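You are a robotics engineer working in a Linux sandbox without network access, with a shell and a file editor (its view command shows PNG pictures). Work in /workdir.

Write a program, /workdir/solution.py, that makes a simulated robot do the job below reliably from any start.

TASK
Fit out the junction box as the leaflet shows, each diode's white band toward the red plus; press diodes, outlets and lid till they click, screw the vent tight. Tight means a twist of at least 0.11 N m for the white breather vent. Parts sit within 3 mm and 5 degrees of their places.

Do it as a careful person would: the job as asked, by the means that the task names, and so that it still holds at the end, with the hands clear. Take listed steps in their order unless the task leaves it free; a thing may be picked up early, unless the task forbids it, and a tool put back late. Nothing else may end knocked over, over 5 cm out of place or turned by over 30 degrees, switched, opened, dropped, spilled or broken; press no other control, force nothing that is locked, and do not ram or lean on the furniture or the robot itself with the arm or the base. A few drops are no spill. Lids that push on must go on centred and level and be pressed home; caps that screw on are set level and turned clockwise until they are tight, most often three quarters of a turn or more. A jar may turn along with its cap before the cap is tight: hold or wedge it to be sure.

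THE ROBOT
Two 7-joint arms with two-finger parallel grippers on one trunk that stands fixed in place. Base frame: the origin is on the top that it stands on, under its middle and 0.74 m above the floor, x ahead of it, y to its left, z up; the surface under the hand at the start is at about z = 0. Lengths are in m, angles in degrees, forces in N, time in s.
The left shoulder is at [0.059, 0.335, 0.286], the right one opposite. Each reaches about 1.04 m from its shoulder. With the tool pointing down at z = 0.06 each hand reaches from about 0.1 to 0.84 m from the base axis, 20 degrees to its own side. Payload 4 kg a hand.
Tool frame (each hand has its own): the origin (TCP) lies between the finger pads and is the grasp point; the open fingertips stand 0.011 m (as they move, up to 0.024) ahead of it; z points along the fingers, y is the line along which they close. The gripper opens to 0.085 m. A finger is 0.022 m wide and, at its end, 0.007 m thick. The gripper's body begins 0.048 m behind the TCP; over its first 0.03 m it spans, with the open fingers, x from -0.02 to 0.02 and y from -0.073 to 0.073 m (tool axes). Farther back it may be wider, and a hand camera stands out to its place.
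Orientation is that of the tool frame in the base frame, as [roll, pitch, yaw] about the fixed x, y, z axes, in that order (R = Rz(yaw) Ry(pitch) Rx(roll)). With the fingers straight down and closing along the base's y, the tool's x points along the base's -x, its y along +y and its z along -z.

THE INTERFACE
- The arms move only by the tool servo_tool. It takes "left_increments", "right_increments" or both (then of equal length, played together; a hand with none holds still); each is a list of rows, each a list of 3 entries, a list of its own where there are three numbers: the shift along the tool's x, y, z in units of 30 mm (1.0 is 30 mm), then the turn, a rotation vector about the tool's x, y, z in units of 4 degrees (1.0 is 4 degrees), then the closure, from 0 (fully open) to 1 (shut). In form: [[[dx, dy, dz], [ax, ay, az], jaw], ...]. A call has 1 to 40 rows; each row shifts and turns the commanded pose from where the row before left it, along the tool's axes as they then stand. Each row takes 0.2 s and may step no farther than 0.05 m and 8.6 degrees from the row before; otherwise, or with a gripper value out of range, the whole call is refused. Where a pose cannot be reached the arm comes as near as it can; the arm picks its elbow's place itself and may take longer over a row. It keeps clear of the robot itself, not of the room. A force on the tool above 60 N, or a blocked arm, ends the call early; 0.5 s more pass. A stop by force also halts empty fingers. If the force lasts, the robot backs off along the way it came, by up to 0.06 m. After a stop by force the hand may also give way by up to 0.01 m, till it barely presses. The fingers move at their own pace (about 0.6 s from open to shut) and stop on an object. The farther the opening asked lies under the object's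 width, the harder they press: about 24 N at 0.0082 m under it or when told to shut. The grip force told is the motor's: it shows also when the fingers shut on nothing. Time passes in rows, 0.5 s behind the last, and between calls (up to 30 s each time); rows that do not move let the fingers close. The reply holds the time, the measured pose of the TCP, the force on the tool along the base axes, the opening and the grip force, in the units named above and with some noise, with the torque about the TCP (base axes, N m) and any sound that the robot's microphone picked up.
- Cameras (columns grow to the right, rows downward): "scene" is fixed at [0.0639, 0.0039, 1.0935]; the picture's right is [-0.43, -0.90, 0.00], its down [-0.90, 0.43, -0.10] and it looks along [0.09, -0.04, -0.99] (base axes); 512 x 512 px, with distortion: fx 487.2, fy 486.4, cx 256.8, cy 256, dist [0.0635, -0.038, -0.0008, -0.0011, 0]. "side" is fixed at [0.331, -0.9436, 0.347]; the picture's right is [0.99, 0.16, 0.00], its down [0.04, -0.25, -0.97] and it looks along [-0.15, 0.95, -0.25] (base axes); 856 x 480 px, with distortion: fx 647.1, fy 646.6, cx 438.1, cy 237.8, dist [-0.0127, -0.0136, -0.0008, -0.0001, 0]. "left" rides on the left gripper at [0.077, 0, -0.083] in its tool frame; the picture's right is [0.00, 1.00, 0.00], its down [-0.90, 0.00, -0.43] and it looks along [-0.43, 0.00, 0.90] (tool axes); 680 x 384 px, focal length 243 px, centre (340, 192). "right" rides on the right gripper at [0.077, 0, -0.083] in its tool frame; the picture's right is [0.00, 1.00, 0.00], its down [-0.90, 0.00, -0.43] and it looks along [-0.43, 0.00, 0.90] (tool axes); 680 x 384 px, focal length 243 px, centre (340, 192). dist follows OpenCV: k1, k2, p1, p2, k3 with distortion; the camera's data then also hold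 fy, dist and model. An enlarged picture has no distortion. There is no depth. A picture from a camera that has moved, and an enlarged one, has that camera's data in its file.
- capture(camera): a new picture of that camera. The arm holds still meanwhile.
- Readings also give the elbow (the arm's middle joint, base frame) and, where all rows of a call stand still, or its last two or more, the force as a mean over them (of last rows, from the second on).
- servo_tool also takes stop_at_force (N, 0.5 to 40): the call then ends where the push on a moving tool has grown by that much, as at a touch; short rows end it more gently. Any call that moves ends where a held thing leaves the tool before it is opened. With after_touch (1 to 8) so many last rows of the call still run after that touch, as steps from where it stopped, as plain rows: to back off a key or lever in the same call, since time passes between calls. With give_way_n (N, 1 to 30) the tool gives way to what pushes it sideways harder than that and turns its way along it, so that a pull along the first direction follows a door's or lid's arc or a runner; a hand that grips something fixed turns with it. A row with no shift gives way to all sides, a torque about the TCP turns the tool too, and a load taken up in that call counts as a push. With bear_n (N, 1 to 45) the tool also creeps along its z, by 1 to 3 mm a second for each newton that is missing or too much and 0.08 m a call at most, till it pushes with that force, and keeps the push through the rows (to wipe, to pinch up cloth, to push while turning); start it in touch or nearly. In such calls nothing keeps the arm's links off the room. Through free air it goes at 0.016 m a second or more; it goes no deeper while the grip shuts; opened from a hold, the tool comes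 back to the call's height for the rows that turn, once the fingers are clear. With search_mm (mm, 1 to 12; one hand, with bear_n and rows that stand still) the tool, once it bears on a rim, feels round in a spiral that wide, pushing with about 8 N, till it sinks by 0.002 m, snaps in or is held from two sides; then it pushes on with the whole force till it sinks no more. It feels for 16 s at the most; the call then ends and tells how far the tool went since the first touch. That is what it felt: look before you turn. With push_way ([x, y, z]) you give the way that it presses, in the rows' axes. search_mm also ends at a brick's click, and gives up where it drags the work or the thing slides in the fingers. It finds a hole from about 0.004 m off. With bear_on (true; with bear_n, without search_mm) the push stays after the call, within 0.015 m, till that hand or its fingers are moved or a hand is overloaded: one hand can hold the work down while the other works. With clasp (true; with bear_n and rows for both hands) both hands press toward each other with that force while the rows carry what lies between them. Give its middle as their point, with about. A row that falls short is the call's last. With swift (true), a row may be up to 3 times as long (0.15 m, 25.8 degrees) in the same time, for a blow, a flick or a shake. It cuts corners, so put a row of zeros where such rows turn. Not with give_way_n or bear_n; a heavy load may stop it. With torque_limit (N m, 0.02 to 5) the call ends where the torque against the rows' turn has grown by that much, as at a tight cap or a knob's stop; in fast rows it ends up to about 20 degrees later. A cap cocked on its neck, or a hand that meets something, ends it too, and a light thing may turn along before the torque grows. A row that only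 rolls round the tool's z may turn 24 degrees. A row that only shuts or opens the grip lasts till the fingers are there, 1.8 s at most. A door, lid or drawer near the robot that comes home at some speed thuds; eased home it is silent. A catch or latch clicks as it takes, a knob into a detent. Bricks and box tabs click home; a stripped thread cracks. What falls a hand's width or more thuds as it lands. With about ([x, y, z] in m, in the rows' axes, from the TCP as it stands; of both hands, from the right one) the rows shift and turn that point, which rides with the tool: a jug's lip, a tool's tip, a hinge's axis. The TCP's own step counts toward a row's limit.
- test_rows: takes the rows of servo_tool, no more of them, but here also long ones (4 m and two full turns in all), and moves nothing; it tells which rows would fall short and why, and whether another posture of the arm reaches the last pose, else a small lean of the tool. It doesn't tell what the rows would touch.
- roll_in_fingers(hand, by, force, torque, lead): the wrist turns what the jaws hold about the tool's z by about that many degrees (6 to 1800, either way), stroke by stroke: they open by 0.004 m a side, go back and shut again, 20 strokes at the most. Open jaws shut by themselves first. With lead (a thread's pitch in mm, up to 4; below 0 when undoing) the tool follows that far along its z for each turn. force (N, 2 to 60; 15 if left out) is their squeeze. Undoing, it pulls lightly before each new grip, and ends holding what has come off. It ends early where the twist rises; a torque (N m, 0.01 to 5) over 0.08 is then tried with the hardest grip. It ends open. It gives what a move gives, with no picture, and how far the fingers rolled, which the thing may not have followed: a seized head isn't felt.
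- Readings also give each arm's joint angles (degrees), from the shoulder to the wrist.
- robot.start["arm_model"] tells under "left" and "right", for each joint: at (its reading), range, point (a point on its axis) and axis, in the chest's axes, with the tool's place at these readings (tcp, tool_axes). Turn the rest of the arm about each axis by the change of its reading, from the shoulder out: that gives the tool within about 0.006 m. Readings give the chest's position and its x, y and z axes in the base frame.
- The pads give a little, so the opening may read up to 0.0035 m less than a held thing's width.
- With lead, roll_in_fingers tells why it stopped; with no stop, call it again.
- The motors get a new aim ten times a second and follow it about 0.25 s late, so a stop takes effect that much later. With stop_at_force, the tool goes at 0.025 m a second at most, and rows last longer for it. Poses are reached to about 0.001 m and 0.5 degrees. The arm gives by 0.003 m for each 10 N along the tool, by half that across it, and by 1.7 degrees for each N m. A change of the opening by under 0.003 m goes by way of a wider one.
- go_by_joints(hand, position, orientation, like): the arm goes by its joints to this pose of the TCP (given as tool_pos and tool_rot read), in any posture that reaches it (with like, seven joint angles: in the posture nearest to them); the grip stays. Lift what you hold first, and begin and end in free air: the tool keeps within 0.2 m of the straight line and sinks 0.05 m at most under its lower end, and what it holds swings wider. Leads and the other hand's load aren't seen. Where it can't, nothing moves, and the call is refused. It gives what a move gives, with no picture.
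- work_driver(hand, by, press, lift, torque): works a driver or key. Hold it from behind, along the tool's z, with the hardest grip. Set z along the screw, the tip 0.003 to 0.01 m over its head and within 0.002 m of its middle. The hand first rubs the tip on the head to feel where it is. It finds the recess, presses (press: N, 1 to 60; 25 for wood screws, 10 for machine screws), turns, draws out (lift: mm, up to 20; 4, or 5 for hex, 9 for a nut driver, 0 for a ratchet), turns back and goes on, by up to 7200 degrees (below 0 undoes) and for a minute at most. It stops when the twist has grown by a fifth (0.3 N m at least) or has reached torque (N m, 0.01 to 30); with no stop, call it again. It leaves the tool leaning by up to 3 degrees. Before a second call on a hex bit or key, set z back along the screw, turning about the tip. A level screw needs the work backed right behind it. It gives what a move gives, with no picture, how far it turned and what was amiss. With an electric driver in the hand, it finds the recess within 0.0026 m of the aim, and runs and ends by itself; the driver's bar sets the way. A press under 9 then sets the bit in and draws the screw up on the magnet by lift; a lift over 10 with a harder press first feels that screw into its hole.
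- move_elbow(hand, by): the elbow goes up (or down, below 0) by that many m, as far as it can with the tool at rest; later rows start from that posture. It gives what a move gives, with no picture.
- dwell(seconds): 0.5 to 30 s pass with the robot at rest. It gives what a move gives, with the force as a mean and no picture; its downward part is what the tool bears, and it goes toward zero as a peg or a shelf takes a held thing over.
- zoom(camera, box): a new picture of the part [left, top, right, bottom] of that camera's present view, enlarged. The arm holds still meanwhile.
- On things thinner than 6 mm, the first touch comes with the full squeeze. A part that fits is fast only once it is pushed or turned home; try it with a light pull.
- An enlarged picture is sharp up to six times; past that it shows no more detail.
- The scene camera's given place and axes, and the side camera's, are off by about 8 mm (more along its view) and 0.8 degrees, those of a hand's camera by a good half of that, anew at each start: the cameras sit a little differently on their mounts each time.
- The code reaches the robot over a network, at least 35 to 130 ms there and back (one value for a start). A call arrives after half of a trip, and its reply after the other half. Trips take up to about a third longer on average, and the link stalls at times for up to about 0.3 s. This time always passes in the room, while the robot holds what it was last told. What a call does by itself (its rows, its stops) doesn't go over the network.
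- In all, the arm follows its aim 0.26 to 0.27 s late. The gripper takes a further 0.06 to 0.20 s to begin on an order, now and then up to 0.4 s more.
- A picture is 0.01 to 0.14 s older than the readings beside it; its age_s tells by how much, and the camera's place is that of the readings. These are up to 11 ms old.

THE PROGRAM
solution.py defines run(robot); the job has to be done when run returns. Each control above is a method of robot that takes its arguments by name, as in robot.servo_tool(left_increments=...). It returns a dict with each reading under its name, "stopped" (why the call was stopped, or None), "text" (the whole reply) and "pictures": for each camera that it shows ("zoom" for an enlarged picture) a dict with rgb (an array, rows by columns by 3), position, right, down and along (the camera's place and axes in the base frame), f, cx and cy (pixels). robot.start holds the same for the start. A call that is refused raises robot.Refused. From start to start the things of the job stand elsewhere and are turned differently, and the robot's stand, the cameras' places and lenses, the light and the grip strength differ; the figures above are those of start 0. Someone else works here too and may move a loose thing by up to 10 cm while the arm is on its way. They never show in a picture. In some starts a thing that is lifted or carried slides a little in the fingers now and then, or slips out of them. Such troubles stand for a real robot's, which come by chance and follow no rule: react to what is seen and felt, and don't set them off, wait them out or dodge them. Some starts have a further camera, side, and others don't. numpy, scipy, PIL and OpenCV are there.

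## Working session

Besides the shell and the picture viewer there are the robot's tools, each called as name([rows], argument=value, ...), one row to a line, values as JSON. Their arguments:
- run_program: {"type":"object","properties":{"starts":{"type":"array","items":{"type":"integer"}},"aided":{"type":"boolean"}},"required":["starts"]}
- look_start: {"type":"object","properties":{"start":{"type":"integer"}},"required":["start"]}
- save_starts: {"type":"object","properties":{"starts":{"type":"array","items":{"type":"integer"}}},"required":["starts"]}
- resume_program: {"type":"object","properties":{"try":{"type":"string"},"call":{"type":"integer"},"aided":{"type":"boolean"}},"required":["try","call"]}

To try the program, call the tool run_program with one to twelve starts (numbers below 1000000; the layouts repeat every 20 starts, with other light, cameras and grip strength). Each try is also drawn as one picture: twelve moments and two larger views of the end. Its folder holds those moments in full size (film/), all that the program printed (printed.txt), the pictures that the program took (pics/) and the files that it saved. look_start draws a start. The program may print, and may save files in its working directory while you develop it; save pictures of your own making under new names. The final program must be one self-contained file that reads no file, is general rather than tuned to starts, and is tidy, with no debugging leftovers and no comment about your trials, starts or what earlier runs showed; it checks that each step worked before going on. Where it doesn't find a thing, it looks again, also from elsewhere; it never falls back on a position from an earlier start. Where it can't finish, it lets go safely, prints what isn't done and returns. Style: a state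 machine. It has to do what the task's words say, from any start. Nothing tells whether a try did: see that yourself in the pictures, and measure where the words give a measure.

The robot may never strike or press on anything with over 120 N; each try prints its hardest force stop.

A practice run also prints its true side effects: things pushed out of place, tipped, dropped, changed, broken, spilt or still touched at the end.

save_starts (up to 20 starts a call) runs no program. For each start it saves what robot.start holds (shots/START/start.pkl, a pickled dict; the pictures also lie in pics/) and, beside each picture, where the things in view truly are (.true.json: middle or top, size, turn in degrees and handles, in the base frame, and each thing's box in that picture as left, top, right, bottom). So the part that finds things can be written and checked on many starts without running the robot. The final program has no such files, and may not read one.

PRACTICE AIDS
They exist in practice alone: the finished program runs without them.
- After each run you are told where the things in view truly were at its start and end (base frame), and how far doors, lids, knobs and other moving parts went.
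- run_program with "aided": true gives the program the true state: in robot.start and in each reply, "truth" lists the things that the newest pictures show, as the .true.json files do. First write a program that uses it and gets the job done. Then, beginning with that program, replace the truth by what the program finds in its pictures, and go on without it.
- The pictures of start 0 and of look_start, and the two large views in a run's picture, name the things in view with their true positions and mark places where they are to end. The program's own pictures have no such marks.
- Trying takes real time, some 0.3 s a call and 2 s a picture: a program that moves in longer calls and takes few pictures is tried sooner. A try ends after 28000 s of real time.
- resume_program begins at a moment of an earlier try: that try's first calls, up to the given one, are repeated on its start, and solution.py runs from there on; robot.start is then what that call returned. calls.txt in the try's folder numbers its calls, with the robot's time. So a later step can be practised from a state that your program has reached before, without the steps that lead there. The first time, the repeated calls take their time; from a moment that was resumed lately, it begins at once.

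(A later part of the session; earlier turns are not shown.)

```bash
cd /workdir && cat src/35_find.py src/37_stray.py src/50_bench.py
```

```text
# ---------------------------------------------------------------- finding things

# Ranges of lightness, warmth and greenness, as logarithms relative to the bench's own colour.
COLOURS = {"bench": ((-0.8, 0.4), (-0.05, 0.06), (-0.025, 0.025)),
           "black": ((-3.0, -0.65), (0.08, 0.35), (-0.06, 0.04)),
           "hole": ((-3.0, -0.8), (0.0, 2.0), (-0.1, 0.5)),
           "nest": ((-0.9, -0.2), (0.1, 0.22), (-0.03, 0.03)),
           "grey": ((-0.4, 0.08), (0.14, 0.28), (-0.03, 0.03)),
           "white": ((-0.1, 1.0), (0.19, 0.42), (-0.03, 0.03)),
           "ivory": ((-0.9, 1.0), (0.18, 0.45), (-0.03, 0.05)),
           "cream": ((0.05, 1.0), (0.32, 0.45), (-0.01, 0.04)),
           "brass": ((-0.8, 0.8), (0.33, 1.3), (0.08, 0.28)),
           "copper": ((-0.8, 0.5), (0.8, 1.35), (-0.08, 0.06)),
           "red": ((-2.0, 0.1), (0.8, 1.9), (-0.8, -0.25)),
           "blue": ((-1.8, 0.0), (-1.3, -0.3), (-0.18, 0.0))}
COLOUR_MARGIN = np.array([0.25, 0.06, 0.04])
ON_BENCH = np.array([3, 3, 0.2, 1, 1, 6])


def shades(rgb):
    red, green, blue = np.moveaxis(np.log(rgb + 8), -1, 0)
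    return np.stack([(red + green + blue) / 3, red - blue, green - (red + blue) / 2], axis=-1)


def square(centre, half, cell):
    """A level grid of points, half cells to each side of the centre."""
    steps = cell * np.arange(-half, half + 1)
    return centre + np.stack(np.meshgrid(steps, steps, 0), axis=-1)[:, :, 0]


def bench_shade(picture, centre):
    """The bluest of the light colours that are common around the centre."""
    points = square(centre * (1, 1, 0), 40, 4)
    tints = shades(sample(picture.rgb, picture.project(points)))[picture.shows(points)]
    if not len(tints):
        return np.zeros(3)
    light = tints[tints[:, 0] > np.percentile(tints[:, 0], 90) - 0.6]
    return np.median(light[light[:, 1] < np.percentile(light[:, 1], 15) + 0.06], axis=0)


class Patch:
    """A square of a picture, laid flat at the height of its centre, as maps of how well each colour fits."""

    def __init__(self, picture, centre, radius, cell):
        self.picture, self.centre, self.cell = picture, np.asarray(centre, float), cell
        self.half = round(radius / cell)
        self.points = square(self.centre, self.half, cell)
        pixels = picture.project(self.points)
        self.seen = picture.contains(pixels)
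        blur = 0.3 * cell * picture.focal / np.linalg.norm(self.centre - picture.eye)
        self.tints = shades(sample(cv2.GaussianBlur(picture.rgb, (0, 0), blur), pixels))
        self.tints -= bench_shade(picture, self.centre)
        self.maps = {colour: self.match(colour) for colour in COLOURS}

    def match(self, colour, shade=0.0):
        """A map of how well the colour fits, if it may be darker by shade."""
        low, high = np.transpose(COLOURS[colour])
        excess = (self.tints - np.clip(self.tints, low - shade * X, high)) / COLOUR_MARGIN
        return (np.exp(-np.minimum(dot(excess, excess), 20)) * self.seen).astype(np.float32)

    def paint(self, shape, pose, half):
        """Masks of the colours that the shape shows, half cells to each side of the centre."""
        eye, canvas = self.picture.eye, np.full((2 * half + 1,) * 2, -1, np.int32)
        corners = [apply(pose, prism.corners) for prism in shape.prisms]
        order = sorted(range(len(corners)), key=lambda i: (round(corners[i][:, 2].max(), 2),
                                                           -np.linalg.norm(corners[i].mean(axis=0) - eye)))
        for i in order:
            flat = eye + (corners[i] - eye) * (self.centre[2] - eye[2]) / (corners[i][:, 2:] - eye[2])
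            cells = np.round(8 * ((flat - self.centre)[:, :2] / self.cell + half)).astype(np.int32)
            cv2.fillConvexPoly(canvas, cv2.convexHull(cells), i, shift=3)
        names = np.array([prism.colour for prism in shape.prisms] + ["bench"])
        return {str(colour): (names == colour)[canvas] for colour in np.unique(names)}

    def likeness(self, shape, pose, half):
        """For each cell, how well the shape and the bench around it fit when shifted there from the centre."""
        shares, says = {}, []
        for colour, mask in self.paint(shape, pose, half).items():
            depth = cv2.distanceTransform(mask.astype(np.uint8), cv2.DIST_L2, 3)
            kernel = np.clip(depth - 0.8, 0, 1) * (colour != "bench" or depth < 5)
            if colour in COLOURS and kernel.any():
                shares[colour] = np.abs(cv2.filter2D(self.maps[colour], -1, kernel / kernel.sum()))
                says.append(min(1.0, kernel.sum() * self.cell ** 2 / 40))
        mean = np.average(np.sqrt(list(shares.values())), axis=0, weights=says) ** 2
        return mean * np.minimum(1, 0.4 + shares["bench"])


def ranked(sightings):
    return sorted(sightings, key=lambda sighting: -sighting[0])


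def spot(patch, kind, up, radius):
    """Where, by its colours, the thing may lie within radius of the centre: (likeness, pose), the best first."""
    period, size = kind.period if up[2] else 360, kind.radius / patch.cell
    poses = [frame(patch.centre * (1, 1, 0), heading * Z) @ kind.resting(up)
             for heading in np.linspace(0, period, int(period * size / 160) + 1, endpoint=False)]
    likeness = np.array([patch.likeness(kind.shape, pose, round(1.2 * size) + 6) for pose in poses])
    best, which, shifts = likeness.max(axis=0), likeness.argmax(axis=0), patch.points - patch.centre
    peaks = (best == ndimage.maximum_filter(best, round(2 * size))) & (best > 0.45)
    peaks &= np.abs(shifts).max(axis=-1) <= radius
    return ranked((best[i], frame(shifts[i]) @ poses[which[i]]) for i in zip(*np.nonzero(peaks)))


def locate(pictures, kind, ups, centre, radius):
    """Spots the thing in the first picture and fits its edges in all: (merit, pose), the best first."""
    cell = min(3.0, max(kind.radius / 18, radius / 110))
    patch = Patch(pictures[0], (centre[0], centre[1], 12), radius + kind.radius + 10, cell)
    sightings = []
    for up in ups:
        for likeness, pose in spot(patch, kind, up, radius)[:5]:
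            pose = fit(pictures, kind.shape, pose, ON_BENCH, 1.5 + 1.5 * cell)
            sightings.append((likeness * np.mean([agreement(p, kind.shape, pose) for p in pictures]), pose))
    return ranked(sightings)


def fit_at_any_depth(picture, shape, pose):
    """Fits a shape whose distance from the camera is only roughly known."""
    sight = unit(pose[:3, 3] - picture.eye)
    fits = [fit([picture], shape, frame(depth * sight) @ pose, np.array([3, 3, 3, 0.3, 0.3, 2]), 3)
            for depth in (-14, -7, 0, 7, 14)]
    return max(fits, key=lambda fitted: agreement(picture, shape, fitted))
# ---------------------------------------------------------------- finding a thing that lies anyhow

SLOPES, SHADES = (0.55, 0.85), (1.6, 0.8, 0.0)    # the less a face looks up, the darker it may be
SLANTS = 12                  # how many directions of edges are told apart
SAMPLES = 60                 # how many points of its edges, and of its surface, stand for a view of a thing
ANYHOW = np.array([4, 4, 4, 12, 12, 12])


def sphere(count):
    """Evenly spread directions."""
    height, angle = 1 - (2 * np.arange(count) + 1) / count, np.arange(count) * np.pi * (3 - 5 ** 0.5)
    return np.c_[np.sqrt(1 - height ** 2) * np.cos(angle), np.sqrt(1 - height ** 2) * np.sin(angle), height]


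def spread(weights):
    """Indices that share the weights out evenly."""
    return np.searchsorted(np.cumsum(weights), (np.arange(SAMPLES) + 0.5) / SAMPLES * weights.sum())


def slant_of(vectors):
    return np.round(np.arctan2(vectors[..., 1], vectors[..., 0]) / np.pi * SLANTS).astype(int) % SLANTS


class Looks:
    """What a kind of thing shows of its edges and its surface, seen from each of many directions."""

    def __init__(self, kind):
        self.kind, shape = kind, kind.shape
        self.cell = kind.radius ** 0.5 / 2.4
        ends = shape.corners.min(axis=0) - 1, shape.corners.max(axis=0) + 1
        points = np.random.default_rng(0).uniform(*ends, (10, 4000, 3))
        points = np.vstack([some[np.abs(shape.distance(some) - 0.3) < 0.25] for some in points])[:600]
        prisms = [min(shape.prisms, key=lambda prism: prism.distance(point)) for point in points]
        self.skin, self.normals, colours = map(np.array, zip(*[
            (point, prism.normal_at(point), prism.colour.replace("ivory", "cream"))
            for point, prism in zip(points, prisms) if prism.colour not in ("steel", "hole")]))
        self.colours, self.layers, counts = np.unique(colours, return_inverse=True, return_counts=True)
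        self.weights = counts[self.layers] ** -0.5
        self.directions = sphere(400)
        self.edges, self.tangents, self.spots, sizes = map(np.array, zip(*map(self._aspect, self.directions)))
        self.usual_size = sizes.mean(axis=0)
        self.sizes = np.sqrt(sizes / self.usual_size)

    def facing(self, eye):
        """How much each point of the surface counts as seen from the eye."""
        squareness = np.maximum(0, dot(self.normals, unit(eye - self.skin)))
        return self.weights * squareness * ~self.kind.shape.hides(eye, self.skin)

    def _aspect(self, direction):
        eye = self.kind.middle + 250 * direction
        (points, tangents, weights), facing = self.kind.shape.outline(eye), self.facing(eye)
        return points[spread(weights)], tangents[spread(weights)], spread(facing), (weights.sum(), facing.sum())

    def attitudes(self):
        """Poses with the thing's middle at the origin, turned every way."""
        step = 115 * self.cell / self.kind.radius
        ups = [up for up in [*self.kind.ups, *sphere(round(41000 / step ** 2))] if up[2] > 0.6 or self.kind is not LID]
        spins = np.array([frame(turn=heading * Z) for heading in np.arange(0, 360, step)])
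        return np.concatenate([spins @ upturned(up) @ frame(-self.kind.middle) for up in ups])


looks_of = lru_cache(maxsize=None)(Looks)


class Evidence:
    """What the edges and colours in one picture, beyond those of its known screens, say for a thing."""

    def __init__(self, picture, looks, centre, radius):
        self.picture, self.looks = picture, looks
        self.fine = max(3, round(looks.cell * picture.focal / np.linalg.norm(picture.eye - centre)))
        self.half = round(radius / looks.cell)
        self.patch = Patch(picture, centre, self.half * looks.cell, looks.cell / self.fine)
        self.matches, self.news = self._colours()
        self.known = self._known_edges()
        edges = self._edges()
        edges[self.known] *= 0.45
        edges = ndimage.maximum_filter(edges, (1, self.fine + 1, self.fine + 1))
        merits = [cv2.blur(100 * layer * self.clear, (self.fine,) * 2)[::self.fine, ::self.fine].round()
                  for layer in itertools.chain((edges - 0.4) / 0.6, *(self.matches + self.news - 1))]
        self.merits = np.array(merits, np.int8)

    def flat(self, points):
        """Where points show in the patch, as columns and rows of its coarse cells."""
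        eye, centre = self.picture.eye, self.patch.centre
        places = eye + (points - eye) * (centre[2] - eye[2]) / (points[..., 2:] - eye[2])
        return (places - centre)[..., :2] / self.looks.cell + self.half

    def _cells(self, points):
        cells = np.clip(np.round(self.fine * self.flat(points)).astype(int), 0, 2 * self.patch.half)
        return cells[..., 1], cells[..., 0]

    def _slants(self, points, tangents):
        return slant_of(self.flat(points + tangents) - self.flat(points))

    def _colours(self):
        """Maps of where the thing's colours fit, in each shade, and of where they do so unexpectedly."""
        patch, eye = self.patch, self.picture.eye
        rays = patch.points[::2, ::2] - eye
        nearest, expected = np.full(rays.shape[:2], np.inf), np.full(rays.shape[:2], "bench", "U8")
        for shape, pose in self.picture.screens:
            for prism in shape.prisms:
                entry = prism.entry(apply(inverse(pose), eye), rays @ pose[:3, :3])
                expected[entry < nearest] = prism.colour
                nearest = np.minimum(entry, nearest)
        doubled = np.ix_(*[np.arange(len(patch.seen)) // 2] * 2)
        self.clear = patch.seen & (nearest[doubled] > 0.7)
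        usual = np.max([np.maximum(patch.maps[colour], 0.6 * patch.match(colour, SHADES[0]))
                        * ndimage.binary_dilation(expected == colour)[doubled]
                        for colour in np.unique(expected) if colour in COLOURS], axis=0)
        matches = np.array([[patch.match(colour, shade) for colour in self.looks.colours] for shade in SHADES])
        size = round(4 * self.looks.kind.radius / patch.cell)
        widespread = 2 * ndimage.uniform_filter(matches * (1 - usual), (1, 1, size, size))
        return matches, matches * (1 - np.clip(widespread, usual, 1))

    def _edges(self):
        """For each slant, a map of the picture's edges."""
        patch = self.patch
        tones = sample(self.picture.tones, self.picture.project(patch.points))
        pixel = np.linalg.norm(self.picture.eye - patch.centre) / self.picture.focal
        down, across = np.gradient(cv2.GaussianBlur(tones, (0, 0), 0.7), float(patch.cell / pixel / 2.5), axis=(0, 1))
        slope = np.sqrt(dot(down, down) + dot(across, across))
        twice = np.arctan2(-2 * dot(down, across), dot(down, down) - dot(across, across))
        slants = np.arange(SLANTS, dtype=np.float32)[:, None, None] * 2 * np.pi / SLANTS
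        crest = slope > 0.75 * ndimage.maximum_filter(slope, 3)
        return np.clip((slope - 0.25) / 0.6, 0, 1) * crest * np.clip(2.4 * np.cos(twice - slants) - 1.1, 0, 1)

    def _known_edges(self):
        marks = np.zeros((SLANTS, *self.patch.seen.shape), bool)
        for shape, pose in self.picture.screens:
            points, tangents, _ = shape.outline(apply(inverse(pose), self.picture.eye))
            points, tangents = apply(pose, points), tangents @ pose[:3, :3].T
            seen = self.picture.shows(points + 2 * unit(self.picture.eye - points))
            marks[(self._slants(points, tangents)[seen], *self._cells(points[seen]))] = True
        size = 2 * round(1 / self.patch.cell) + 1
        return ndimage.maximum_filter(marks, (3, size, size), mode="wrap")

    def votes(self, attitudes, places):
        """Yields for each attitude how much speaks for the thing's middle being at each of the places."""
        looks, middle = self.looks, self.patch.centre
        turns, origins = attitudes[:, :3, :3].transpose(0, 2, 1), attitudes[:, None, :3, 3] + middle
        aspects = np.argmax(turns @ (self.picture.eye - middle) @ looks.directions.T, axis=1)
        edges, spots = looks.edges[aspects] @ turns + origins, looks.spots[aspects]
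        shade = np.digitize((looks.normals[spots] @ turns)[..., 2], SLOPES)
        layers = np.stack([self._slants(edges, looks.tangents[aspects] @ turns),
                           SLANTS + shade * len(looks.colours) + looks.layers[spots]], axis=1)
        shifts = np.round(self.flat(places)).astype(int) - self.half
        first, size = shifts.min(axis=0), np.ptp(shifts, axis=0) + 1
        picks = (shifts - first) @ (1, size[0])
        cells = self.flat(np.stack([edges, looks.skin[spots] @ turns + origins], axis=1))
        cells = np.clip(np.round(cells).astype(int) + first, 0, 2 * self.half + 1 - size)
        windows = np.lib.stride_tricks.sliding_window_view(self.merits, size[::-1], axis=(1, 2))
        for layer, cell, weights in zip(layers, cells, (looks.sizes[aspects] / SAMPLES / 100).astype(np.float32)):
            sums = windows[layer, cell[..., 1], cell[..., 0]].sum(axis=1, dtype=np.int16)
            yield (weights @ sums.reshape(2, -1))[picks]

    def tally(self, pose):
        """Of the edges and of the surface at this pose: how much is in view, is confirmed, and is so unexpectedly."""
        looks, picture = self.looks, self.picture
        eye = apply(inverse(pose), picture.eye)
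        points, tangents, weights = looks.kind.shape.outline(eye)
        seen = picture.shows(apply(pose, points))
        points, tangents = apply(pose, points[seen]), tangents[seen] @ pose[:3, :3].T
        found = confirmed(picture, looks.kind.shape, pose)
        known = self.known[(self._slants(points, tangents), *self._cells(points))]
        skin = apply(pose, looks.skin)
        facing = looks.facing(eye) * picture.shows(skin)
        spots = (np.digitize(looks.normals @ pose[2, :3], SLOPES), looks.layers, *self._cells(skin))
        return np.array([[weights[seen].sum(), facing.sum()], [found.sum(), facing @ self.matches[spots]],
                         [found[~known].sum(), facing @ self.news[spots]]]) / looks.usual_size


def best_guesses(views, looks, radius, count):
    """The distinct poses within radius of the views' centre that they speak for most."""
    attitudes, kind = looks.attitudes(), looks.kind
    level = square(views[0].patch.centre * (1, 1, 0), round(radius / looks.cell), looks.cell).reshape(-1, 3)
    places = np.concatenate([level + height * Z for height in np.arange(6, 68, 1.8 * looks.cell)])
    peaks, heights = [], places[:, 2].copy()
    for batch in np.array_split(attitudes, len(attitudes) // 300 + 1):
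        depths = -((batch[:, 2, :3] @ kind.shape.corners.T).min(axis=1) + batch[:, 2, 3])
        for attitude, depth, *votes in zip(batch, depths, *[view.votes(batch, places) for view in views]):
            total = sum(votes) * (heights > depth - looks.cell)
            peaks.append((total.max(), frame(places[total.argmax()]) @ attitude))
    guesses = []
    for _, pose in ranked(peaks):
        if not any(kind.apart(pose, other) < 2.2 * looks.cell for other in guesses):
            guesses.append(pose)
        if len(guesses) == count:
            break
    return guesses


def plausibility(views, pose, known):
    """How well a pose explains the views.

    It counts less where the thing would float or lie within the known shapes, and away from
    those, where other things may look like it."""
    looks = views[0].looks
    seen, found, unexpected = np.mean([view.tally(pose) for view in views], axis=0).sum(axis=1)
    edges = apply(pose, looks.kind.shape.points)
    away = distance_to(known, edges).min()
    borne = np.interp(min(edges[:, 2].min(), away), (1, 5), (1, 0.8))
    sunk = np.mean(distance_to(known, apply(pose, looks.skin)) < -1)
    return ((found + unexpected) / 2 - 0.35 * seen) * borne * (1 - sunk) - np.interp(away, (5, 15), (0, 0.2))


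def rummage(pictures, kind, centre, radius, known):
    """Seeks the thing at any height and tilt among the known shapes: (merit, pose), the best first."""
    looks, sightings = looks_of(kind), []
    tiles = int(radius / looks.cell / 24) + 1
    reach = radius / tiles
    for middle in square(np.array([centre[0], centre[1], 25.0]), (tiles - 1) / 2, 2 * reach).reshape(-1, 3):
        views = [Evidence(picture, looks, middle, 1.2 * (reach + kind.radius) + 25) for picture in pictures]
        for pose in best_guesses(views, looks, reach, 20 // tiles):
            for span in (1.5 * looks.cell, 1.5):
                pose = fit(pictures, kind.shape, pose, ANYHOW, span)
            if not any(shape is kind.shape and kind.apart(pose, seat) < 5 for shape, seat in known):
                sightings.append((plausibility(views, pose, known), pose))
    return ranked(sightings)
# ---------------------------------------------------------------- the bench and what stands on it

DISTRICTS = [(x, y) for y in (0, -350, 350) for x in (125, 465)]
DISTRICT_RADIUS = 180
WORK_AREA, BACK = 480, 290   # how far around the housing parts are sought, and how far behind it a hand may go
MAST = [rod("grey", (0, 0), 110, (0, 50)), rod("grey", (0, 0), 90, (0, 900)), box("grey", (0, 75), 70, (75, 115))]


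def overview(robot, mount):
    """The scene camera's whole view, pieced together from enlarged pictures."""
    whole = dict(robot.start["pictures"]["scene"])
    size = np.array(np.shape(whole["rgb"])[1::-1])
    whole.update({key: 3 * whole[key] for key in ("f", "cx", "cy")}, rgb=np.zeros((*3 * size[::-1], 3), np.uint8))
    for corner in itertools.product((0, 0.325, 0.65), repeat=2):
        window = np.r_[size * corner, size * corner + 0.35 * size].round().astype(int).tolist()
        tile = robot.zoom(camera="scene", box=window)["pictures"]["zoom"]
        scale = whole["f"] / tile["f"]
        shift = [whole[key] - 0.5 - scale * (tile[key] - 0.5) for key in ("cx", "cy")]
        cv2.warpAffine(np.asarray(tile["rgb"], np.uint8), np.c_[scale * np.eye(2), shift], (3 * size).tolist(),
                       whole["rgb"], borderMode=cv2.BORDER_TRANSPARENT)
    return Picture(whole, mount)


def places_of(kind, sightings, least):
    """The distinct places of the sightings with at least that merit, the best first."""
    places = []
    for merit, pose in ranked(sightings):
        place = apply(pose, kind.middle)
        if merit > least and all(np.linalg.norm(place - other) > 20 for other in places):
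            places.append(place)
    return places


def comb(picture, kind, ups):
    """Places all over the bench where the thing may be, the best first."""
    sightings = [locate([picture], kind, ups, centre, DISTRICT_RADIUS) for centre in DISTRICTS]
    return places_of(kind, itertools.chain(*sightings), 0.25)


def arrivals(before, after, housing, known):
    """Places where the later picture shows something new, other than the known shapes; nearest the housing first."""
    centre = apply(housing, 8 * Z)
    old, new = (Patch(picture, centre, WORK_AREA, 2) for picture in (before, after))
    change = new.tints - old.tints
    change = (change - cv2.blur(change, (70, 70))) / COLOUR_MARGIN
    changed = (dot(change, change) > 4) & (new.maps["bench"] < 0.3) & new.seen
    changed[changed] = ~hidden_by(known, after.eye, new.points[changed])
    labels, count = ndimage.label(ndimage.binary_opening(changed, iterations=2))
    places = [new.points[labels == label].mean(axis=0) for label in range(1, count + 1)]
    return sorted(places, key=lambda place: np.linalg.norm(place - centre))


class Chart:
    """A quantity over the cells of a patch."""

    def __init__(self, patch, values):
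        self.patch, self.values = patch, values

    def at(self, points):
        cells = (points - self.patch.centre) / self.patch.cell + self.patch.half
        return ndimage.map_coordinates(self.values, [cells[..., 1], cells[..., 0]], order=1, mode="nearest")


def gaps(patch, free):
    """A chart of how far it is to the nearest cell that is not free; below zero within those."""
    return Chart(patch, patch.cell * (ndimage.distance_transform_edt(free) - ndimage.distance_transform_edt(~free)))


class Bench:
    """Where the bench is bare, and how high things may rise from it behind and beside the work."""

    def __init__(self, picture, housing):
        patch = Patch(picture, housing[:3, 3], 700, 3)
        bare = patch.maps["bench"] > 0.3
        regions = ndimage.label(ndimage.binary_opening(bare))[0]
        self.gaps = gaps(patch, (regions > 0) & (np.bincount(regions.ravel())[regions] > 800))
        big = ndimage.distance_transform_edt(self.gaps.values > -90) * patch.cell < 92
        offsets = patch.points - patch.centre
        behind, outlying = offsets[..., 0], np.linalg.norm(offsets, axis=-1) > WORK_AREA
        leaflets = -1.5 * self.gaps.values * (big & (behind > 0))
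        fixtures = 130 * (outlying & (behind > -100) & (self.gaps.values < -10))
        self.heights = Chart(patch, np.max([leaflets, fixtures, 1000 * (behind > BACK)], axis=0))

    def includes(self, place):
        """Whether a place lies in the work area, and not in one of the big things."""
        place = place * (1, 1, 0)
        return np.linalg.norm(place - self.gaps.patch.centre) < WORK_AREA + 40 and self.room(place[None])[0] > 0

    def room(self, points):
        """How far points are from the big things."""
        heights = self.heights.at(points)
        return np.where(heights > 1, 0.55 * (points[:, 2] - heights), np.inf)


def clutter_around(pictures, centre, known):
    """Gaps to whatever covers the bench near the centre, other than the known shapes."""
    free = False
    for picture in pictures:
        patch = Patch(picture, (centre[0], centre[1], 4), 70, 0.7)
        covered = np.any([~patch.paint(shape, pose, patch.half)["bench"] for shape, pose in known], axis=0)
        free = free | (patch.maps["bench"] > 0.1) | ndimage.binary_dilation(covered, iterations=3)
    return gaps(patch, ~ndimage.binary_opening(~free, iterations=3))
```

View /workdir/runs/035_start91/film.png

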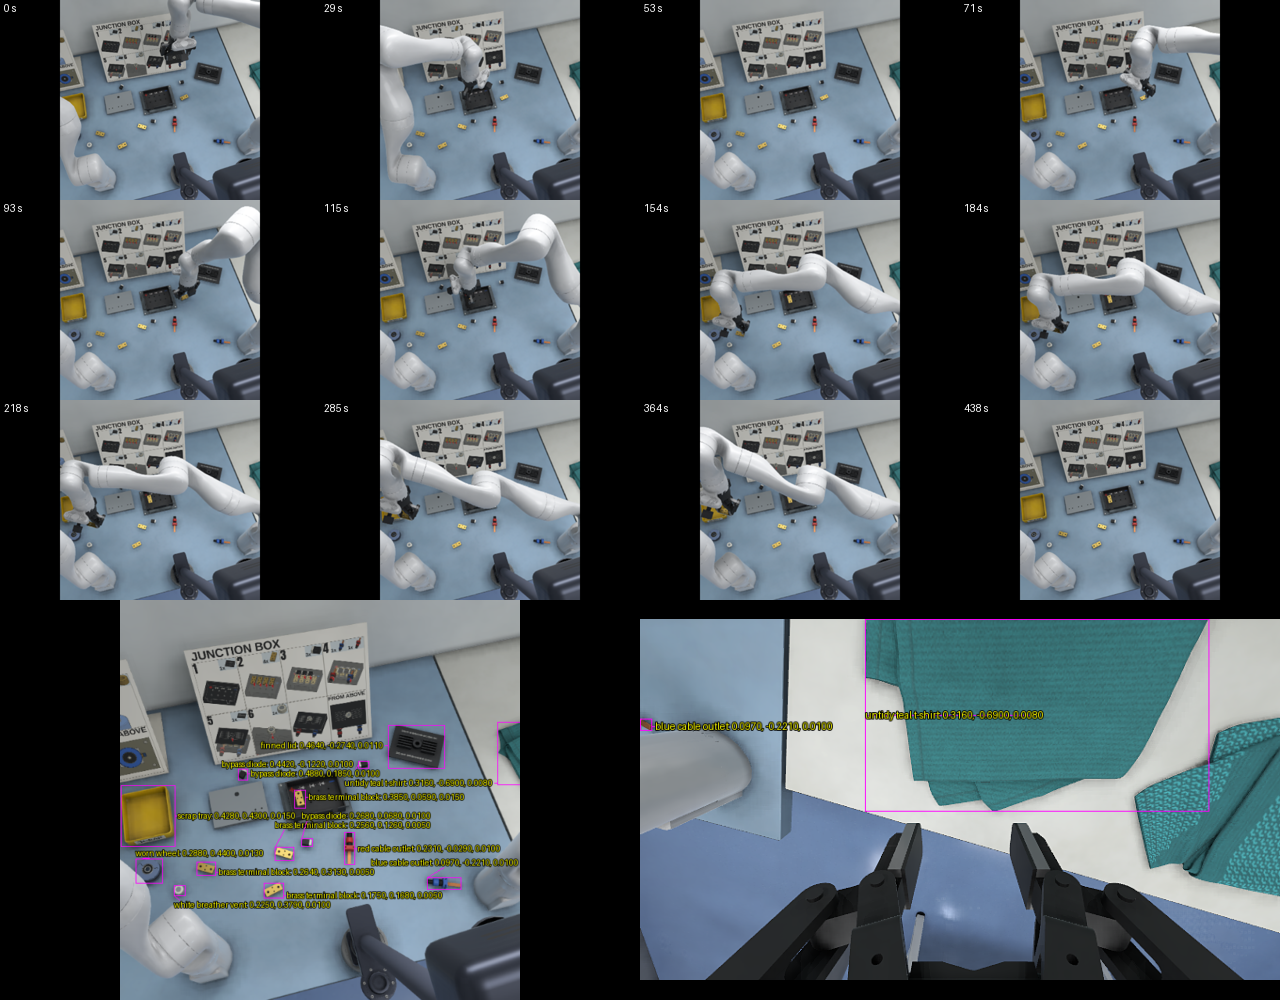

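```bash
cd /workdir && cat src/40_arm.py src/60_grip.py
```

```text
# ---------------------------------------------------------------- the arms

UPPER_ARM, FOREARM, WRIST_TO_TCP = 421.0, 314.0, 310.0
REACH = 705.0                # how far from the shoulder the wrist goes with ease
WIDEST = 85.0
CRUISE = 100.0               # TCP height at which an empty hand clears everything on the bench
ALOFT = 180.0                # TCP height at which the arm may change its posture
PADS = frame(18 * Z)         # where the fingers hold a part
DOWN = frame(turn=(0, 180, 0))
HAND_BODY = [box("black", 40, 130, (-100, -55)), box("black", (-55, 40), 80, (-300, -82)),
             box("black", (40, 100), 34, (-170, -84))]


class Setback(Exception):
    """A step did not work out."""


def fingertip(opening):
    """How far the fingertips stand ahead of the TCP."""
    return float(np.interp(opening, (0, 14, 22, 42, 64, 75, 85), (23.9, 24.2, 24.0, 22.1, 18.0, 14.8, 10.8)))


def fingers(opening):
    tip, half = fingertip(opening), opening / 2
    links = ((22, 7, (tip - 38, tip)), (16, 13, (tip - 38, tip - 6.5)), (30, 16, (-60, tip - 37)),
             (30, 34, (-60, tip - 43)))
    return [box("black", width, (side * half, side * (half + thickness)), span)
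            for width, thickness, span in links for side in BOTH]


def hand_pose(at, heading, lean=0.0):
    """Fingers down; at heading zero they close along y and the camera is on the robot's side."""
    return frame(at, (0, 0, heading)) @ DOWN @ frame(turn=(0, lean, 0))


def raised(pose, by):
    return frame((0, 0, by)) @ pose


def backed_off(tool, by):
    """The tool drawn up as steeply as it can be without coming nearer to what is between the fingers."""
    return frame(by * unit(Z - tool[2, 1] * tool[:3, 1])) @ tool


def between(start, end, stride, swing):
    """Evenly spaced poses after start up to end."""
    shift, turn = end[:3, 3] - start[:3, 3], turn_of(inverse(start) @ end)
    count = int(max(np.linalg.norm(shift) / stride, np.linalg.norm(turn) / swing)) + 1
    return [frame(shift * k / count) @ start @ frame(turn=turn * k / count) for k in range(1, count + 1)]


def kept_at(pose, point, centre, least, most=np.inf):
    """The pose shifted level so that the point is at least, and at most, that far from the centre."""
    away = point[:2] - centre[:2]
    return frame((*(unit(away) * np.clip(np.linalg.norm(away), least, most) - away), 0)) @ pose


class Ear:
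    """What has been heard of catches: a click as one takes, a pop as one lets go."""

    def __init__(self):
        self.clicked = self.popped = False

    def note(self, reply):
        for sound in re.findall("snap|click|pop", "".join(re.findall("heard:.*", reply["text"]))):
            self.clicked = sound != "pop"
            self.popped |= sound == "pop"


class Arm:
    """One arm with its gripper and its camera."""

    def __init__(self, robot, name, ear):
        self.robot, self.name, self.ear, self.reading = robot, name, ear, robot.start
        self.sign = 1 if name == "right" else -1
        joints = 1000 * (np.array(robot.start["arm_model"][name]["point"]) + robot.start["chest position"])
        self.shoulder = np.r_[joints[0, :2], joints[1, 2]]
        self.other_arm = self.shoulder * (1, -1, 1) + 50 * X
        self.closure, self.trail = 0.0, []
        self.mount = np.eye(4)
        self.lens = Picture(robot.start["pictures"][name], self.mount)
        self.lens.given = inverse(self.pose) @ self.lens.given

    def call(self, control, **arguments):
        reply = getattr(self.robot, control)(**arguments)
        self.ear.note(reply)
        return reply

    def read(self, what):
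        return np.array(self.reading[f"{self.name}_{what}"], float)

    @property
    def pose(self):
        turn = Rotation.from_euler("xyz", self.read("tool_rot"), degrees=True)
        return frame(1000 * self.read("tool_pos"), turn.as_rotvec(degrees=True))

    @property
    def opening(self):
        return 1000 * float(self.read("gripper_width"))

    @property
    def spin(self):
        return self.sign * self.read("joint angles")[6]

    @property
    def twisted(self):
        joints = self.read("joint angles")
        return joints[1] < -15 or abs(joints[2]) > 85 or joints[5] < 0

    def bearing(self, point):
        return np.degrees(np.arctan2(point[1] - self.shoulder[1], point[0] - self.shoulder[0]))

    def posture(self, pose):
        """Joint angles with the elbow up, or None where the pose is out of easy reach."""
        wrist = apply(pose, (0, 0, -WRIST_TO_TCP))
        line = wrist - self.shoulder
        span = np.linalg.norm(line)
        if not 262 < span < REACH or np.linalg.norm((wrist - self.other_arm)[:2]) < 165:
            return None
        at_wrist = np.degrees(np.arccos((FOREARM ** 2 + span ** 2 - UPPER_ARM ** 2) / (2 * FOREARM * span)))
        at_shoulder = np.degrees(np.arccos((UPPER_ARM ** 2 + span ** 2 - FOREARM ** 2) / (2 * UPPER_ARM * span)))
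        slope, bearing = np.degrees(np.arccos(line[2] / span)), self.bearing(wrist)
        forearm = frame(turn=(0, 0, bearing)) @ frame(turn=(0, slope + at_wrist, 0))
        hand = forearm[:3, :3].T @ pose[:3, :3]
        twist, bend, spin = np.degrees([np.arctan2(hand[1, 2], hand[0, 2]), np.arccos(np.clip(hand[2, 2], -1, 1)),
                                        np.arctan2(hand[2, 1], hand[2, 0])])
        least_bend = np.degrees(np.arccos(pose[:3, 2] @ line / span)) - at_wrist
        if abs(bearing) > 125 or abs(twist) > 85 or least_bend < 8 or bend > 108 or abs(spin) > 168:
            return None
        return np.array([self.sign * bearing, slope - at_shoulder, 0, at_wrist + at_shoulder,
                         -self.sign * twist, bend, self.sign * spin])

    def rows(self, poses):
        steps = [inverse(a) @ b for a, b in zip([self.pose] + poses, poses)]
        return [[(step[:3, 3] / 30).tolist(), (turn_of(step) / 4).tolist(), self.closure] for step in steps]

    def rest(self, count):
        return [[[0, 0, 0], [0, 0, 0], self.closure]] * count

    def play(self, rows, **options):
        """Runs rows; tells whether they all ran."""
        for first in range(0, len(rows), 40):
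            self.reading = self.call("servo_tool", **{f"{self.name}_increments": rows[first:first + 40]}, **options)
            if self.reading["stopped"]:
                return False
        return True

    def can_follow(self, poses):
        sparse = poses[::-(len(poses) // 40 + 1)][::-1]
        return "fall short" not in self.call("test_rows", **{f"{self.name}_increments": self.rows(sparse)})["text"]

    def glide(self, goal, stride=20.0, **options):
        """A straight move, stride a row."""
        return self.play(self.rows(between(self.pose, goal, stride, 6)) + self.rest(1), **options)

    def feel(self, goal, stride):
        """A slow straight move that ends at a touch; tells whether it got there untouched."""
        return self.glide(goal, stride, stop_at_force=4)

    def bear(self, force, rows, **options):
        """Pushes straight down."""
        self.play(self.rest(rows), bear_n=force, push_way=(-self.pose[2, :3]).tolist(), **options)

    def rise(self, by):
        """Goes straight up, taking back first what the arm gave under a push."""
        self.glide(raised(self.pose, by + 0.45 * max(0.0, self.read("ft_force")[2] - 1)), 10)

    def _heading(self, pose, joints):
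        """The pose's heading, with whole turns counted as the wrist's joints have them."""
        upright = Rotation.align_vectors([-Z], [pose[:3, 2]])[0].apply(pose[:3, 1])
        heading = np.degrees(np.arctan2(-upright[0], upright[1]))
        near = self.bearing(pose[:3, 3]) + 180 + self.sign * joints[6]
        return heading + 360 * round((near - heading) / 360)

    def _within_reach(self, pose):
        wrist = apply(pose, (0, 0, -WRIST_TO_TCP))
        pose = kept_at(pose, wrist, self.shoulder, 290, np.sqrt(REACH ** 2 - (wrist - self.shoulder)[2] ** 2))
        for post in (np.zeros(3), self.other_arm):
            pose = kept_at(pose, pose[:3, 3], post, 175)
        return pose

    def route(self, goal, joints, height):
        """Up, over with the fingers straight down, and down, turning the way that the last joint has room for."""
        ends = [raised(pose, max(0.0, height - pose[2, 3])) for pose in (self.pose, goal)]
        first, last = (np.r_[pose[:3, 3], self._heading(pose, spin)]
                       for pose, spin in zip(ends, (self.read("joint angles"), joints)))
        count = int(max(np.linalg.norm((last - first)[:3]) / 36, abs(last[3] - first[3]) / 8)) + 2
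        sweep = [self._within_reach(hand_pose(state[:3], state[3])) for state in np.linspace(first, last, count)]
        return self._through([ends[0], *sweep, ends[1], goal])

    def _through(self, corners):
        poses = [self.pose]
        for corner in corners:
            if not np.allclose(corner, poses[-1], atol=1e-4):
                poses += between(poses[-1], corner, 45, 8.4)
        return poses[1:] or poses

    def travel(self, goal, height, room):
        """Goes to the goal, at least that high and higher where room(pose) runs short on the way."""
        joints = self.posture(goal)
        if joints is None:
            raise Setback("a pose is out of reach")
        for attempt in range(3):
            if attempt == 2:
                self._retrace()
            if attempt or self.twisted:
                self._straighten()
            wanted = min(20, room(self.pose) - 1, room(goal) - 1)
            for level in np.linspace(height, 330, 7):
                poses = self.route(goal, joints, level)
                if min(map(room, poses)) >= wanted:
                    break
            if self.can_follow(poses):
                self.trail = poses
                if not self.play(self.rows(poses) + self.rest(2)):
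                    raise Setback(self.reading["stopped"])
                return
        raise Setback("the arm finds no way to a pose")

    def _retrace(self):
        """Goes back along the last journey, high over the bench."""
        nearest = np.argmin([np.linalg.norm(pose - self.pose) for pose in self.trail] or [0])
        poses = [raised(pose, max(0.0, ALOFT - pose[2, 3])) for pose in [self.pose, *self.trail[nearest::-1]]]
        self.play(self.rows(self._through(poses)))

    def raise_elbow(self):
        self.reading = self.call("move_elbow", hand=self.name, by=0.3)

    def _straighten(self):
        """Takes up the elbow-up posture again, high over the bench."""
        above = self._within_reach(raised(self.pose, max(0.0, ALOFT - self.pose[2, 3])))
        self.glide(raised(self.pose, above[2, 3] - self.pose[2, 3]), 40)
        self.glide(above, 40)
        self.raise_elbow()
        joints = self.posture(self.pose)
        if self.twisted and joints is not None:
            self.reading = self.call("go_by_joints", hand=self.name, position=self.read("tool_pos").tolist(),
                                     orientation=self.read("tool_rot").tolist(), like=joints.tolist())

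    @property
    def berth(self):
        """A pose out on the arm's own side, clear of the other arm and of the scene camera's view."""
        place = np.r_[self.shoulder[:2] + (130, -self.sign * 320), 230]
        return hand_pose(place, self.bearing(place) + 180 + np.clip(self.spin, -110, 110))

    def open_to(self, opening):
        self.closure = float(np.clip(1 - opening / WIDEST, 0, 1))
        self.play(self.rest(2))

    def look(self, point, radius, screens=()):
        """A picture, enlarged so as to show just what lies within radius of the point."""
        self.lens.mount = self.mount
        local = apply(inverse(self.pose), point)
        size = np.array(self.lens.rgb.shape[1::-1])
        depth = max(apply(inverse(self.lens.camera), local)[2], 1)
        half = size * np.clip(self.lens.focal * radius / depth / size[1], 1 / 12, 0.45)
        middle = np.clip(self.lens.project(local), half, size - half)
        window = np.r_[middle - half, middle + half].round().astype(int).tolist()
        picture = Picture(self.call("zoom", camera=self.name, box=window)["pictures"]["zoom"], self.mount,
                          [(Shape(fingers(self.opening), 50), self.pose), *screens])
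        picture.given = self.pose @ self.lens.given
        return picture
# ---------------------------------------------------------------- ways to hold a part

RISES = (0, 2, 4, 6, 8, 10, 13, 16)      # by how much the fingertips may stay higher than they could go
SLIDES = np.arange(-15, 16, 2.5)         # and how far beside the middle of a span
GAPS = {6: 0, 3: 3, 1.5: 25}             # what each gap between the open fingers and the part costs


@dataclass
class Grip:
    """A way to hold a part, and what for."""
    pose: np.ndarray         # the tool in the part's frame
    width: float
    opening: float
    cost: float
    next_up: object = None   # the part's axis that points up when it is set down; None if it goes to its seat


def grip_pose(kind, span, ups, floor, lean, flip, rise, slide):
    """The tool astride the span, its fingertips floor over the part's bottom whichever of the ups points up."""
    pose = np.eye(4)
    pose[:3, :3] = np.column_stack([np.cross(ups[0], flip * span.axis), flip * span.axis, -ups[0]])
    tip = span.centre + slide * pose[:3, 0]
    pose = pose @ frame(turn=lean * Y)
    tip += 7 * pose[:3, 2]
    for up in ups:
        tip += up * max(0.0, (kind.shape.corners @ up).min() + floor + 11 * abs(pose[:3, 0] @ up) - tip @ up)
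    pose[:3, 3] = tip + rise * ups[0] - fingertip(span.width) * pose[:3, 2]
    return pose


def uses(kind, span, up):
    """Yields what a span serves for while that axis is up: the next axis up, the hand's lean, its flip, a cost."""
    for flip in BOTH:
        for lean in (0, 12, -12, 24, -24, 34, -34, 46, -46):
            if up[2] > 0 and span.fits_in and abs(lean) < 40:
                yield None, lean, flip, abs(lean)
            yield up, lean, flip, 50 + abs(lean) / 2
        for lean in (-40, 50):
            next_up = np.round(np.cross(flip * span.axis, up) * np.sign(lean), 6)
            if next_up[2] > up[2] and any(np.allclose(next_up, steady) for steady in kind.ups):
                yield unit(next_up + np.tan(np.radians(kind.tilt)) * up), lean * (1 - kind.tilt / 90), flip, 0


def grips(kind, up, rises=RISES, slides=SLIDES):
    """All ways to take a part that lies with that axis up, the best first."""
    ways = []
    for span in kind.spans:
        if abs(span.axis @ up) > 0.01:
            continue
        for (next_up, lean, flip, cost), rise, slide in itertools.product(uses(kind, span, up), rises, slides):
            if next_up is not up and (rise > 5 or abs(slide) > 10):
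                continue         # so scant a hold serves only to move the part
            if kind is VENT and next_up is None and (lean or slide):
                continue         # the vent is screwed in about the tool's own axis
            ups = [up] if next_up is None or next_up is up else [up, next_up]
            pose = grip_pose(kind, span, ups, kind.shelf if next_up is None else 2.2, lean, flip, rise, slide)
            cost += rise * min(rise, 6) + 0.4 * slide ** 2
            ways += [Grip(pose, span.width, min(WIDEST, span.width + 2 * gap), cost + extra, next_up)
                     for gap, extra in GAPS.items()]
    return sorted(ways, key=lambda grip: grip.cost)


@lru_cache(maxsize=None)
def hand_points(opening):
    hand = Shape(fingers(opening) + HAND_BODY, 4.0)
    return np.vstack([hand.points, hand.corners])


@lru_cache(maxsize=None)
def tip_corners(opening):
    corners = np.vstack([link.corners for link in fingers(opening)])
    return corners[corners[:, 2] > fingertip(opening) - 10]


def scantness(kind, grip):
    """What it costs that the pads meet the part near their edges; too much if the hand meets it elsewhere."""
    across, along = np.mgrid[-10:11, 1:24].reshape(2, -1)
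    margins, overlaps = np.minimum(along, 11 - np.abs(across)), []
    for side in BOTH:
        pad = np.c_[across, np.full(len(along), side * (grip.width / 2 - 0.2)), fingertip(grip.width) - along]
        overlaps.append(margins[kind.shape.distance(apply(grip.pose, pad)) < 0].max(initial=0))
    if not min(overlaps) or kind.shape.distance(apply(grip.pose, hand_points(grip.width + 3))).min() < 0.9:
        return np.inf
    return 12 * max(0, 4 - min(overlaps)) ** 2


def squeeze(room):
    """What it costs to work with so little room."""
    return 10 * max(0.0, 3.5 - room) ** 2
```

```bash
cd /workdir && ls dev; cat dev/trace.py dev/watch.py; ls runs/035_start91 runs/035_start91/pics | head -80; sed -n 95,135p runs/035_start91/calls.txt | cut -c1-200
```

```text
ba0.py
ba1.py
ba2.py
build.sh
cases_019.pkl
cases_020.pkl
core.py
e1.py
e2.py
e3.py
e4.py
e5.py
e6.py
e7.py
e8.py
ed.py
inner.py
inner2.py
ins.py
lib0.py
mkcases.py
mkres.py
mos.py
mount0.npy
old_stray.txt
probe0.py
probe1.py
q.py
res.py
safe_023.py
safe_026.py
safe_035.py
show.py
show2.py
slips.py
sumr.py
t1.py
t10.py
t11.py
t12.py
t13.pkl
t13.py
t14.py
t15.py
t16.py
t17.py
t2.py
t3.py
t4.py
t5.py
t6.py
t7.py
t8.py
t9.pkl
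t9.py
t9_close.pkl
tr.sh
trace.py
truth.py
u.py
watch.py
import pickle as _pk, time as _tm
class Tap:
    """dev only: logs calls and keeps pictures"""
    def __init__(s, robot, verbose=True):
        s._r = robot; s.start = robot.start; s.Refused = robot.Refused; s.log = []; s.tag = ''; s.n = 0; s.t0 = _tm.time(); s.v = verbose; s.truth = robot.start.get('truth'); s.last = robot.start; s.lines = []
    def say(s, *a):
        s.lines.append(' '.join(str(np.round(x, 2).tolist()) if isinstance(x, (np.ndarray, np.floating, float)) else str(x) for x in a))
    def __getattr__(s, name):
        f = getattr(s._r, name)
        def g(**kw):
            if _tm.time()-s.t0 > 5400: raise TimeoutError('dev cap')
            r = f(**kw); s.n += 1
            s.truth = r.get('truth', s.truth)
            for k, v in r['pictures'].items():
                d = dict(v); d['rgb'] = cv2.imencode('.jpg', np.asarray(v['rgb'])[:, :, ::-1], [cv2.IMWRITE_JPEG_QUALITY, 97, cv2.IMWRITE_JPEG_SAMPLING_FACTOR, 0x111111])[1]
                d.update(tag=s.tag, cam=kw.get('camera'), n=s.n, truth=r.get('truth'), read={a: b for a, b in s.last.items() if a.startswith(('left_', 'right_'))}); s.log.append(d)
            if 'time' in r:
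                s.last = r
                h = kw.get('hand') or ('left' if 'left_increments' in kw else 'right')
                txt = ' | '.join(l for l in r['text'].split('\n') if (l.split(':')[0] not in s.start or l.startswith('stopped')) and not l.startswith(('right joints', 'left joints', 'stops so far')))
                opt = {k: v for k, v in kw.items() if 'incr' not in k and k not in ('hand', 'position', 'orientation', 'like')}
                s.say(' #%d' % s.n, r['time'], '' if name == 'servo_tool' else name, h[0], opt or '', (np.array(r[h+'_tool_pos'])*1000).round(1), 'F', r[h+'_ft_force'], 'M', r[h+'_moment'], 'w', round(r[h+'_gripper_width']*1000, 1), r[h+'_gripper_force'], txt.replace("the force on the tool changed by as much as was asked; the commanded pose now lies on the row's line, as far along as the tool got", 'TOUCH'))
            elif name == 'test_rows' and 'short' in r['text']: s.say(' #%d' % s.n, r['text'], s.last['left_joint angles'], s.last['right_joint angles'])
            return r
        return g
    def save(s):
        _pk.dump(s.log, open('log.pkl', 'wb')); open('trace.txt', 'w').write('\n'.join(s.lines)+'\n'); import resource; print('real %.0f s, %d MB' % (_tm.time()-s.t0, resource.getrusage(0).ru_maxrss//1024))
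_fit, _locate, _rummage = fit, locate, rummage
def _err(a, b): d = inverse(b) @ a; return np.r_[d[:3, 3], turn_of(d)]
_KINDS = (HOUSING, BLOCK, DIODE, RED_OUTLET, BLUE_OUTLET, LID, VENT)
RESUME = None
def watched(robot, cls=None):
    global fit, locate, rummage
    R = Tap(robot); depth = [0]
    def fit(pictures, shape, pose, *a, **k):
        q = _fit(pictures, shape, pose, *a, **k)
        if not depth[0] and R.tag != 'calibrate':
            name = ([k.name for k in _KINDS if k.shape is shape]+['other'])[0]
            R.log[-1].setdefault('fits', []).append((name, q)); R.log[-1]['camera'] = pictures[-1].camera
            R.say('   fit', name, _err(q, pose), agreement(pictures[-1], shape, q))
        return q
    def locate(pictures, kind, *a, **k):
        depth[0] += 1; r = _locate(pictures, kind, *a, **k); depth[0] -= 1
        if len(pictures) > 1:
            R.say('   locate', kind.name, [(round(float(m), 2), p[:3, 3].round(1).tolist(), p[2, :3].round(2).tolist()) for m, p in r[:2]])
            for d, p in zip(R.log[-len(pictures):], pictures):
                d['camera'] = p.camera; d['place'] = a[1]
                if r: d.setdefault('fits', []).append((kind.name, r[0][1]))
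        return r
    def rummage(pictures, kind, *a, **k):
        depth[0] += 1; r = _rummage(pictures, kind, *a, **k); depth[0] -= 1
        R.say('   rummage #%d' % R.n, kind.name, round(a[1]), [(round(float(m), 2), apply(p, kind.middle).round().tolist(), p[2, :3].round(2).tolist()) for m, p in r[:2]])
        for d, p in zip(R.log[-len(pictures):], pictures):
            d['camera'] = p.camera; d['place'] = a[0]; d['rum'] = (kind.name, a[0], a[1], r[:1])
            if r: d['fits'] = [(kind.name, r[0][1])]
        return r
    job = (cls or Job)(R); R.snaps = {}
    def wrap(name):
        f = getattr(job, name)
        def g():
            R.tag = name; R.say('==', name.upper(), job.kind.name if job.steps else '', 'call', R.n, 'cpu %.0f' % _tm.process_time())
            R.snaps[R.n] = _pk.loads(_pk.dumps(dict(state=name, done=len(job.fitted), seats=[s for _, s in job.fitted], arm=job.arm.name, grip=job.grip and vars(job.grip),
                arms=[(a.mount, a.lens.given, a.closure) for a in job.arms], **{k: getattr(job, k) for k in ('housing', 'held', 'seat', 'part', 'last_seen', 'scene_mount')})))
            try: return f()
            except Exception as e: R.say('!! SETBACK', e, '' if isinstance(e, Setback) else __import__('traceback').format_exc()); raise
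            finally:
                if name == 'nudge': R.say('   drag', job.drags[-1])
                if name == 'pick' and job.grip: R.say('   grip', job.arm.name, job.grip.width, job.grip.opening, job.grip.cost, job.grip.next_up)
        setattr(job, name, g)
    for s in State:
        if s is not State.DONE: wrap(s.name.lower())
    off = job.off_seat; last = [0]
    def off_seat():
        o = off()
        if last[0] != R.n: R.say('   off', _err(o, np.eye(4))); last[0] = R.n
        return o
    job.off_seat = off_seat
    return R, job
def run(robot):
    R, job = watched(robot)
    try: job.run()
    finally: R.save(); _pk.dump(R.snaps, open('snaps.pkl', 'wb'))
runs/035_start91:
calls.txt
film
film.png
pics
printed.txt
solution.py

runs/035_start91/pics:
000_left.json
000_left.png
000_right.json
000_right.png
000_scene.json
000_scene.png
000_side.json
000_side.png
008_zoom.json
008_zoom.png
009_zoom.json
009_zoom.png
010_zoom.json
010_zoom.png
011_zoom.json
011_zoom.png
012_zoom.json
012_zoom.png
013_zoom.json
013_zoom.png
014_zoom.json
014_zoom.png
015_zoom.json
015_zoom.png
016_zoom.json
016_zoom.png
022_zoom.json
022_zoom.png
025_zoom.json
025_zoom.png
030_zoom.json
030_zoom.png
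033_zoom.json
033_zoom.png
042_zoom.json
042_zoom.png
045_zoom.json
045_zoom.png
050_zoom.json
050_zoom.png
053_zoom.json
053_zoom.png
057_zoom.json
057_zoom.png
060_zoom.json
060_zoom.png
064_zoom.json
064_zoom.png
067_zoom.json
067_zoom.png
069_zoom.json
069_zoom.png
072_zoom.json
072_zoom.png
076_zoom.json
076_zoom.png
077_zoom.json
077_zoom.png
086_zoom.json
086_zoom.png
090_zoom.json
090_zoom.png
093_zoom.json
093_zoom.png
097_zoom.json
097_zoom.png
102_zoom.json
102_zoom.png
105_zoom.json
105_zoom.png
109_zoom.json
95 153.9 s servo_tool
96 153.9 s zoom
97 156.2 s servo_tool
98 156.2 s zoom
99 158.1 s servo_tool
100 158.1 s zoom
101 159.4 s servo_tool
102 160.8 s servo_tool
103 160.8 s zoom
104 161.9 s servo_tool
105 163.3 s servo_tool
106 173.7 s servo_tool
107 175.1 s servo_tool
108 184.1 s servo_tool
109 185.4 s servo_tool
110 194.9 s servo_tool
111 196.3 s servo_tool
112 205.4 s servo_tool
113 206.6 s servo_tool
114 216.2 s servo_tool
115 217.6 s servo_tool
116 226.4 s servo_tool
117 227.8 s servo_tool
118 238.4 s servo_tool
119 239.8 s servo_tool
120 249.3 s servo_tool
121 250.7 s servo_tool
122 261.1 s servo_tool
123 262.5 s servo_tool
124 272.7 s servo_tool
125 274.2 s servo_tool
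126 285.3 s servo_tool
127 286.1 s servo_tool
128 296.3 s servo_tool
129 301.9 s servo_tool
130 313.7 s servo_tool
131 314.4 s servo_tool
132 323.8 s servo_tool
133 324.8 s servo_tool
134 333.6 s servo_tool
135 335.0 s servo_tool
```

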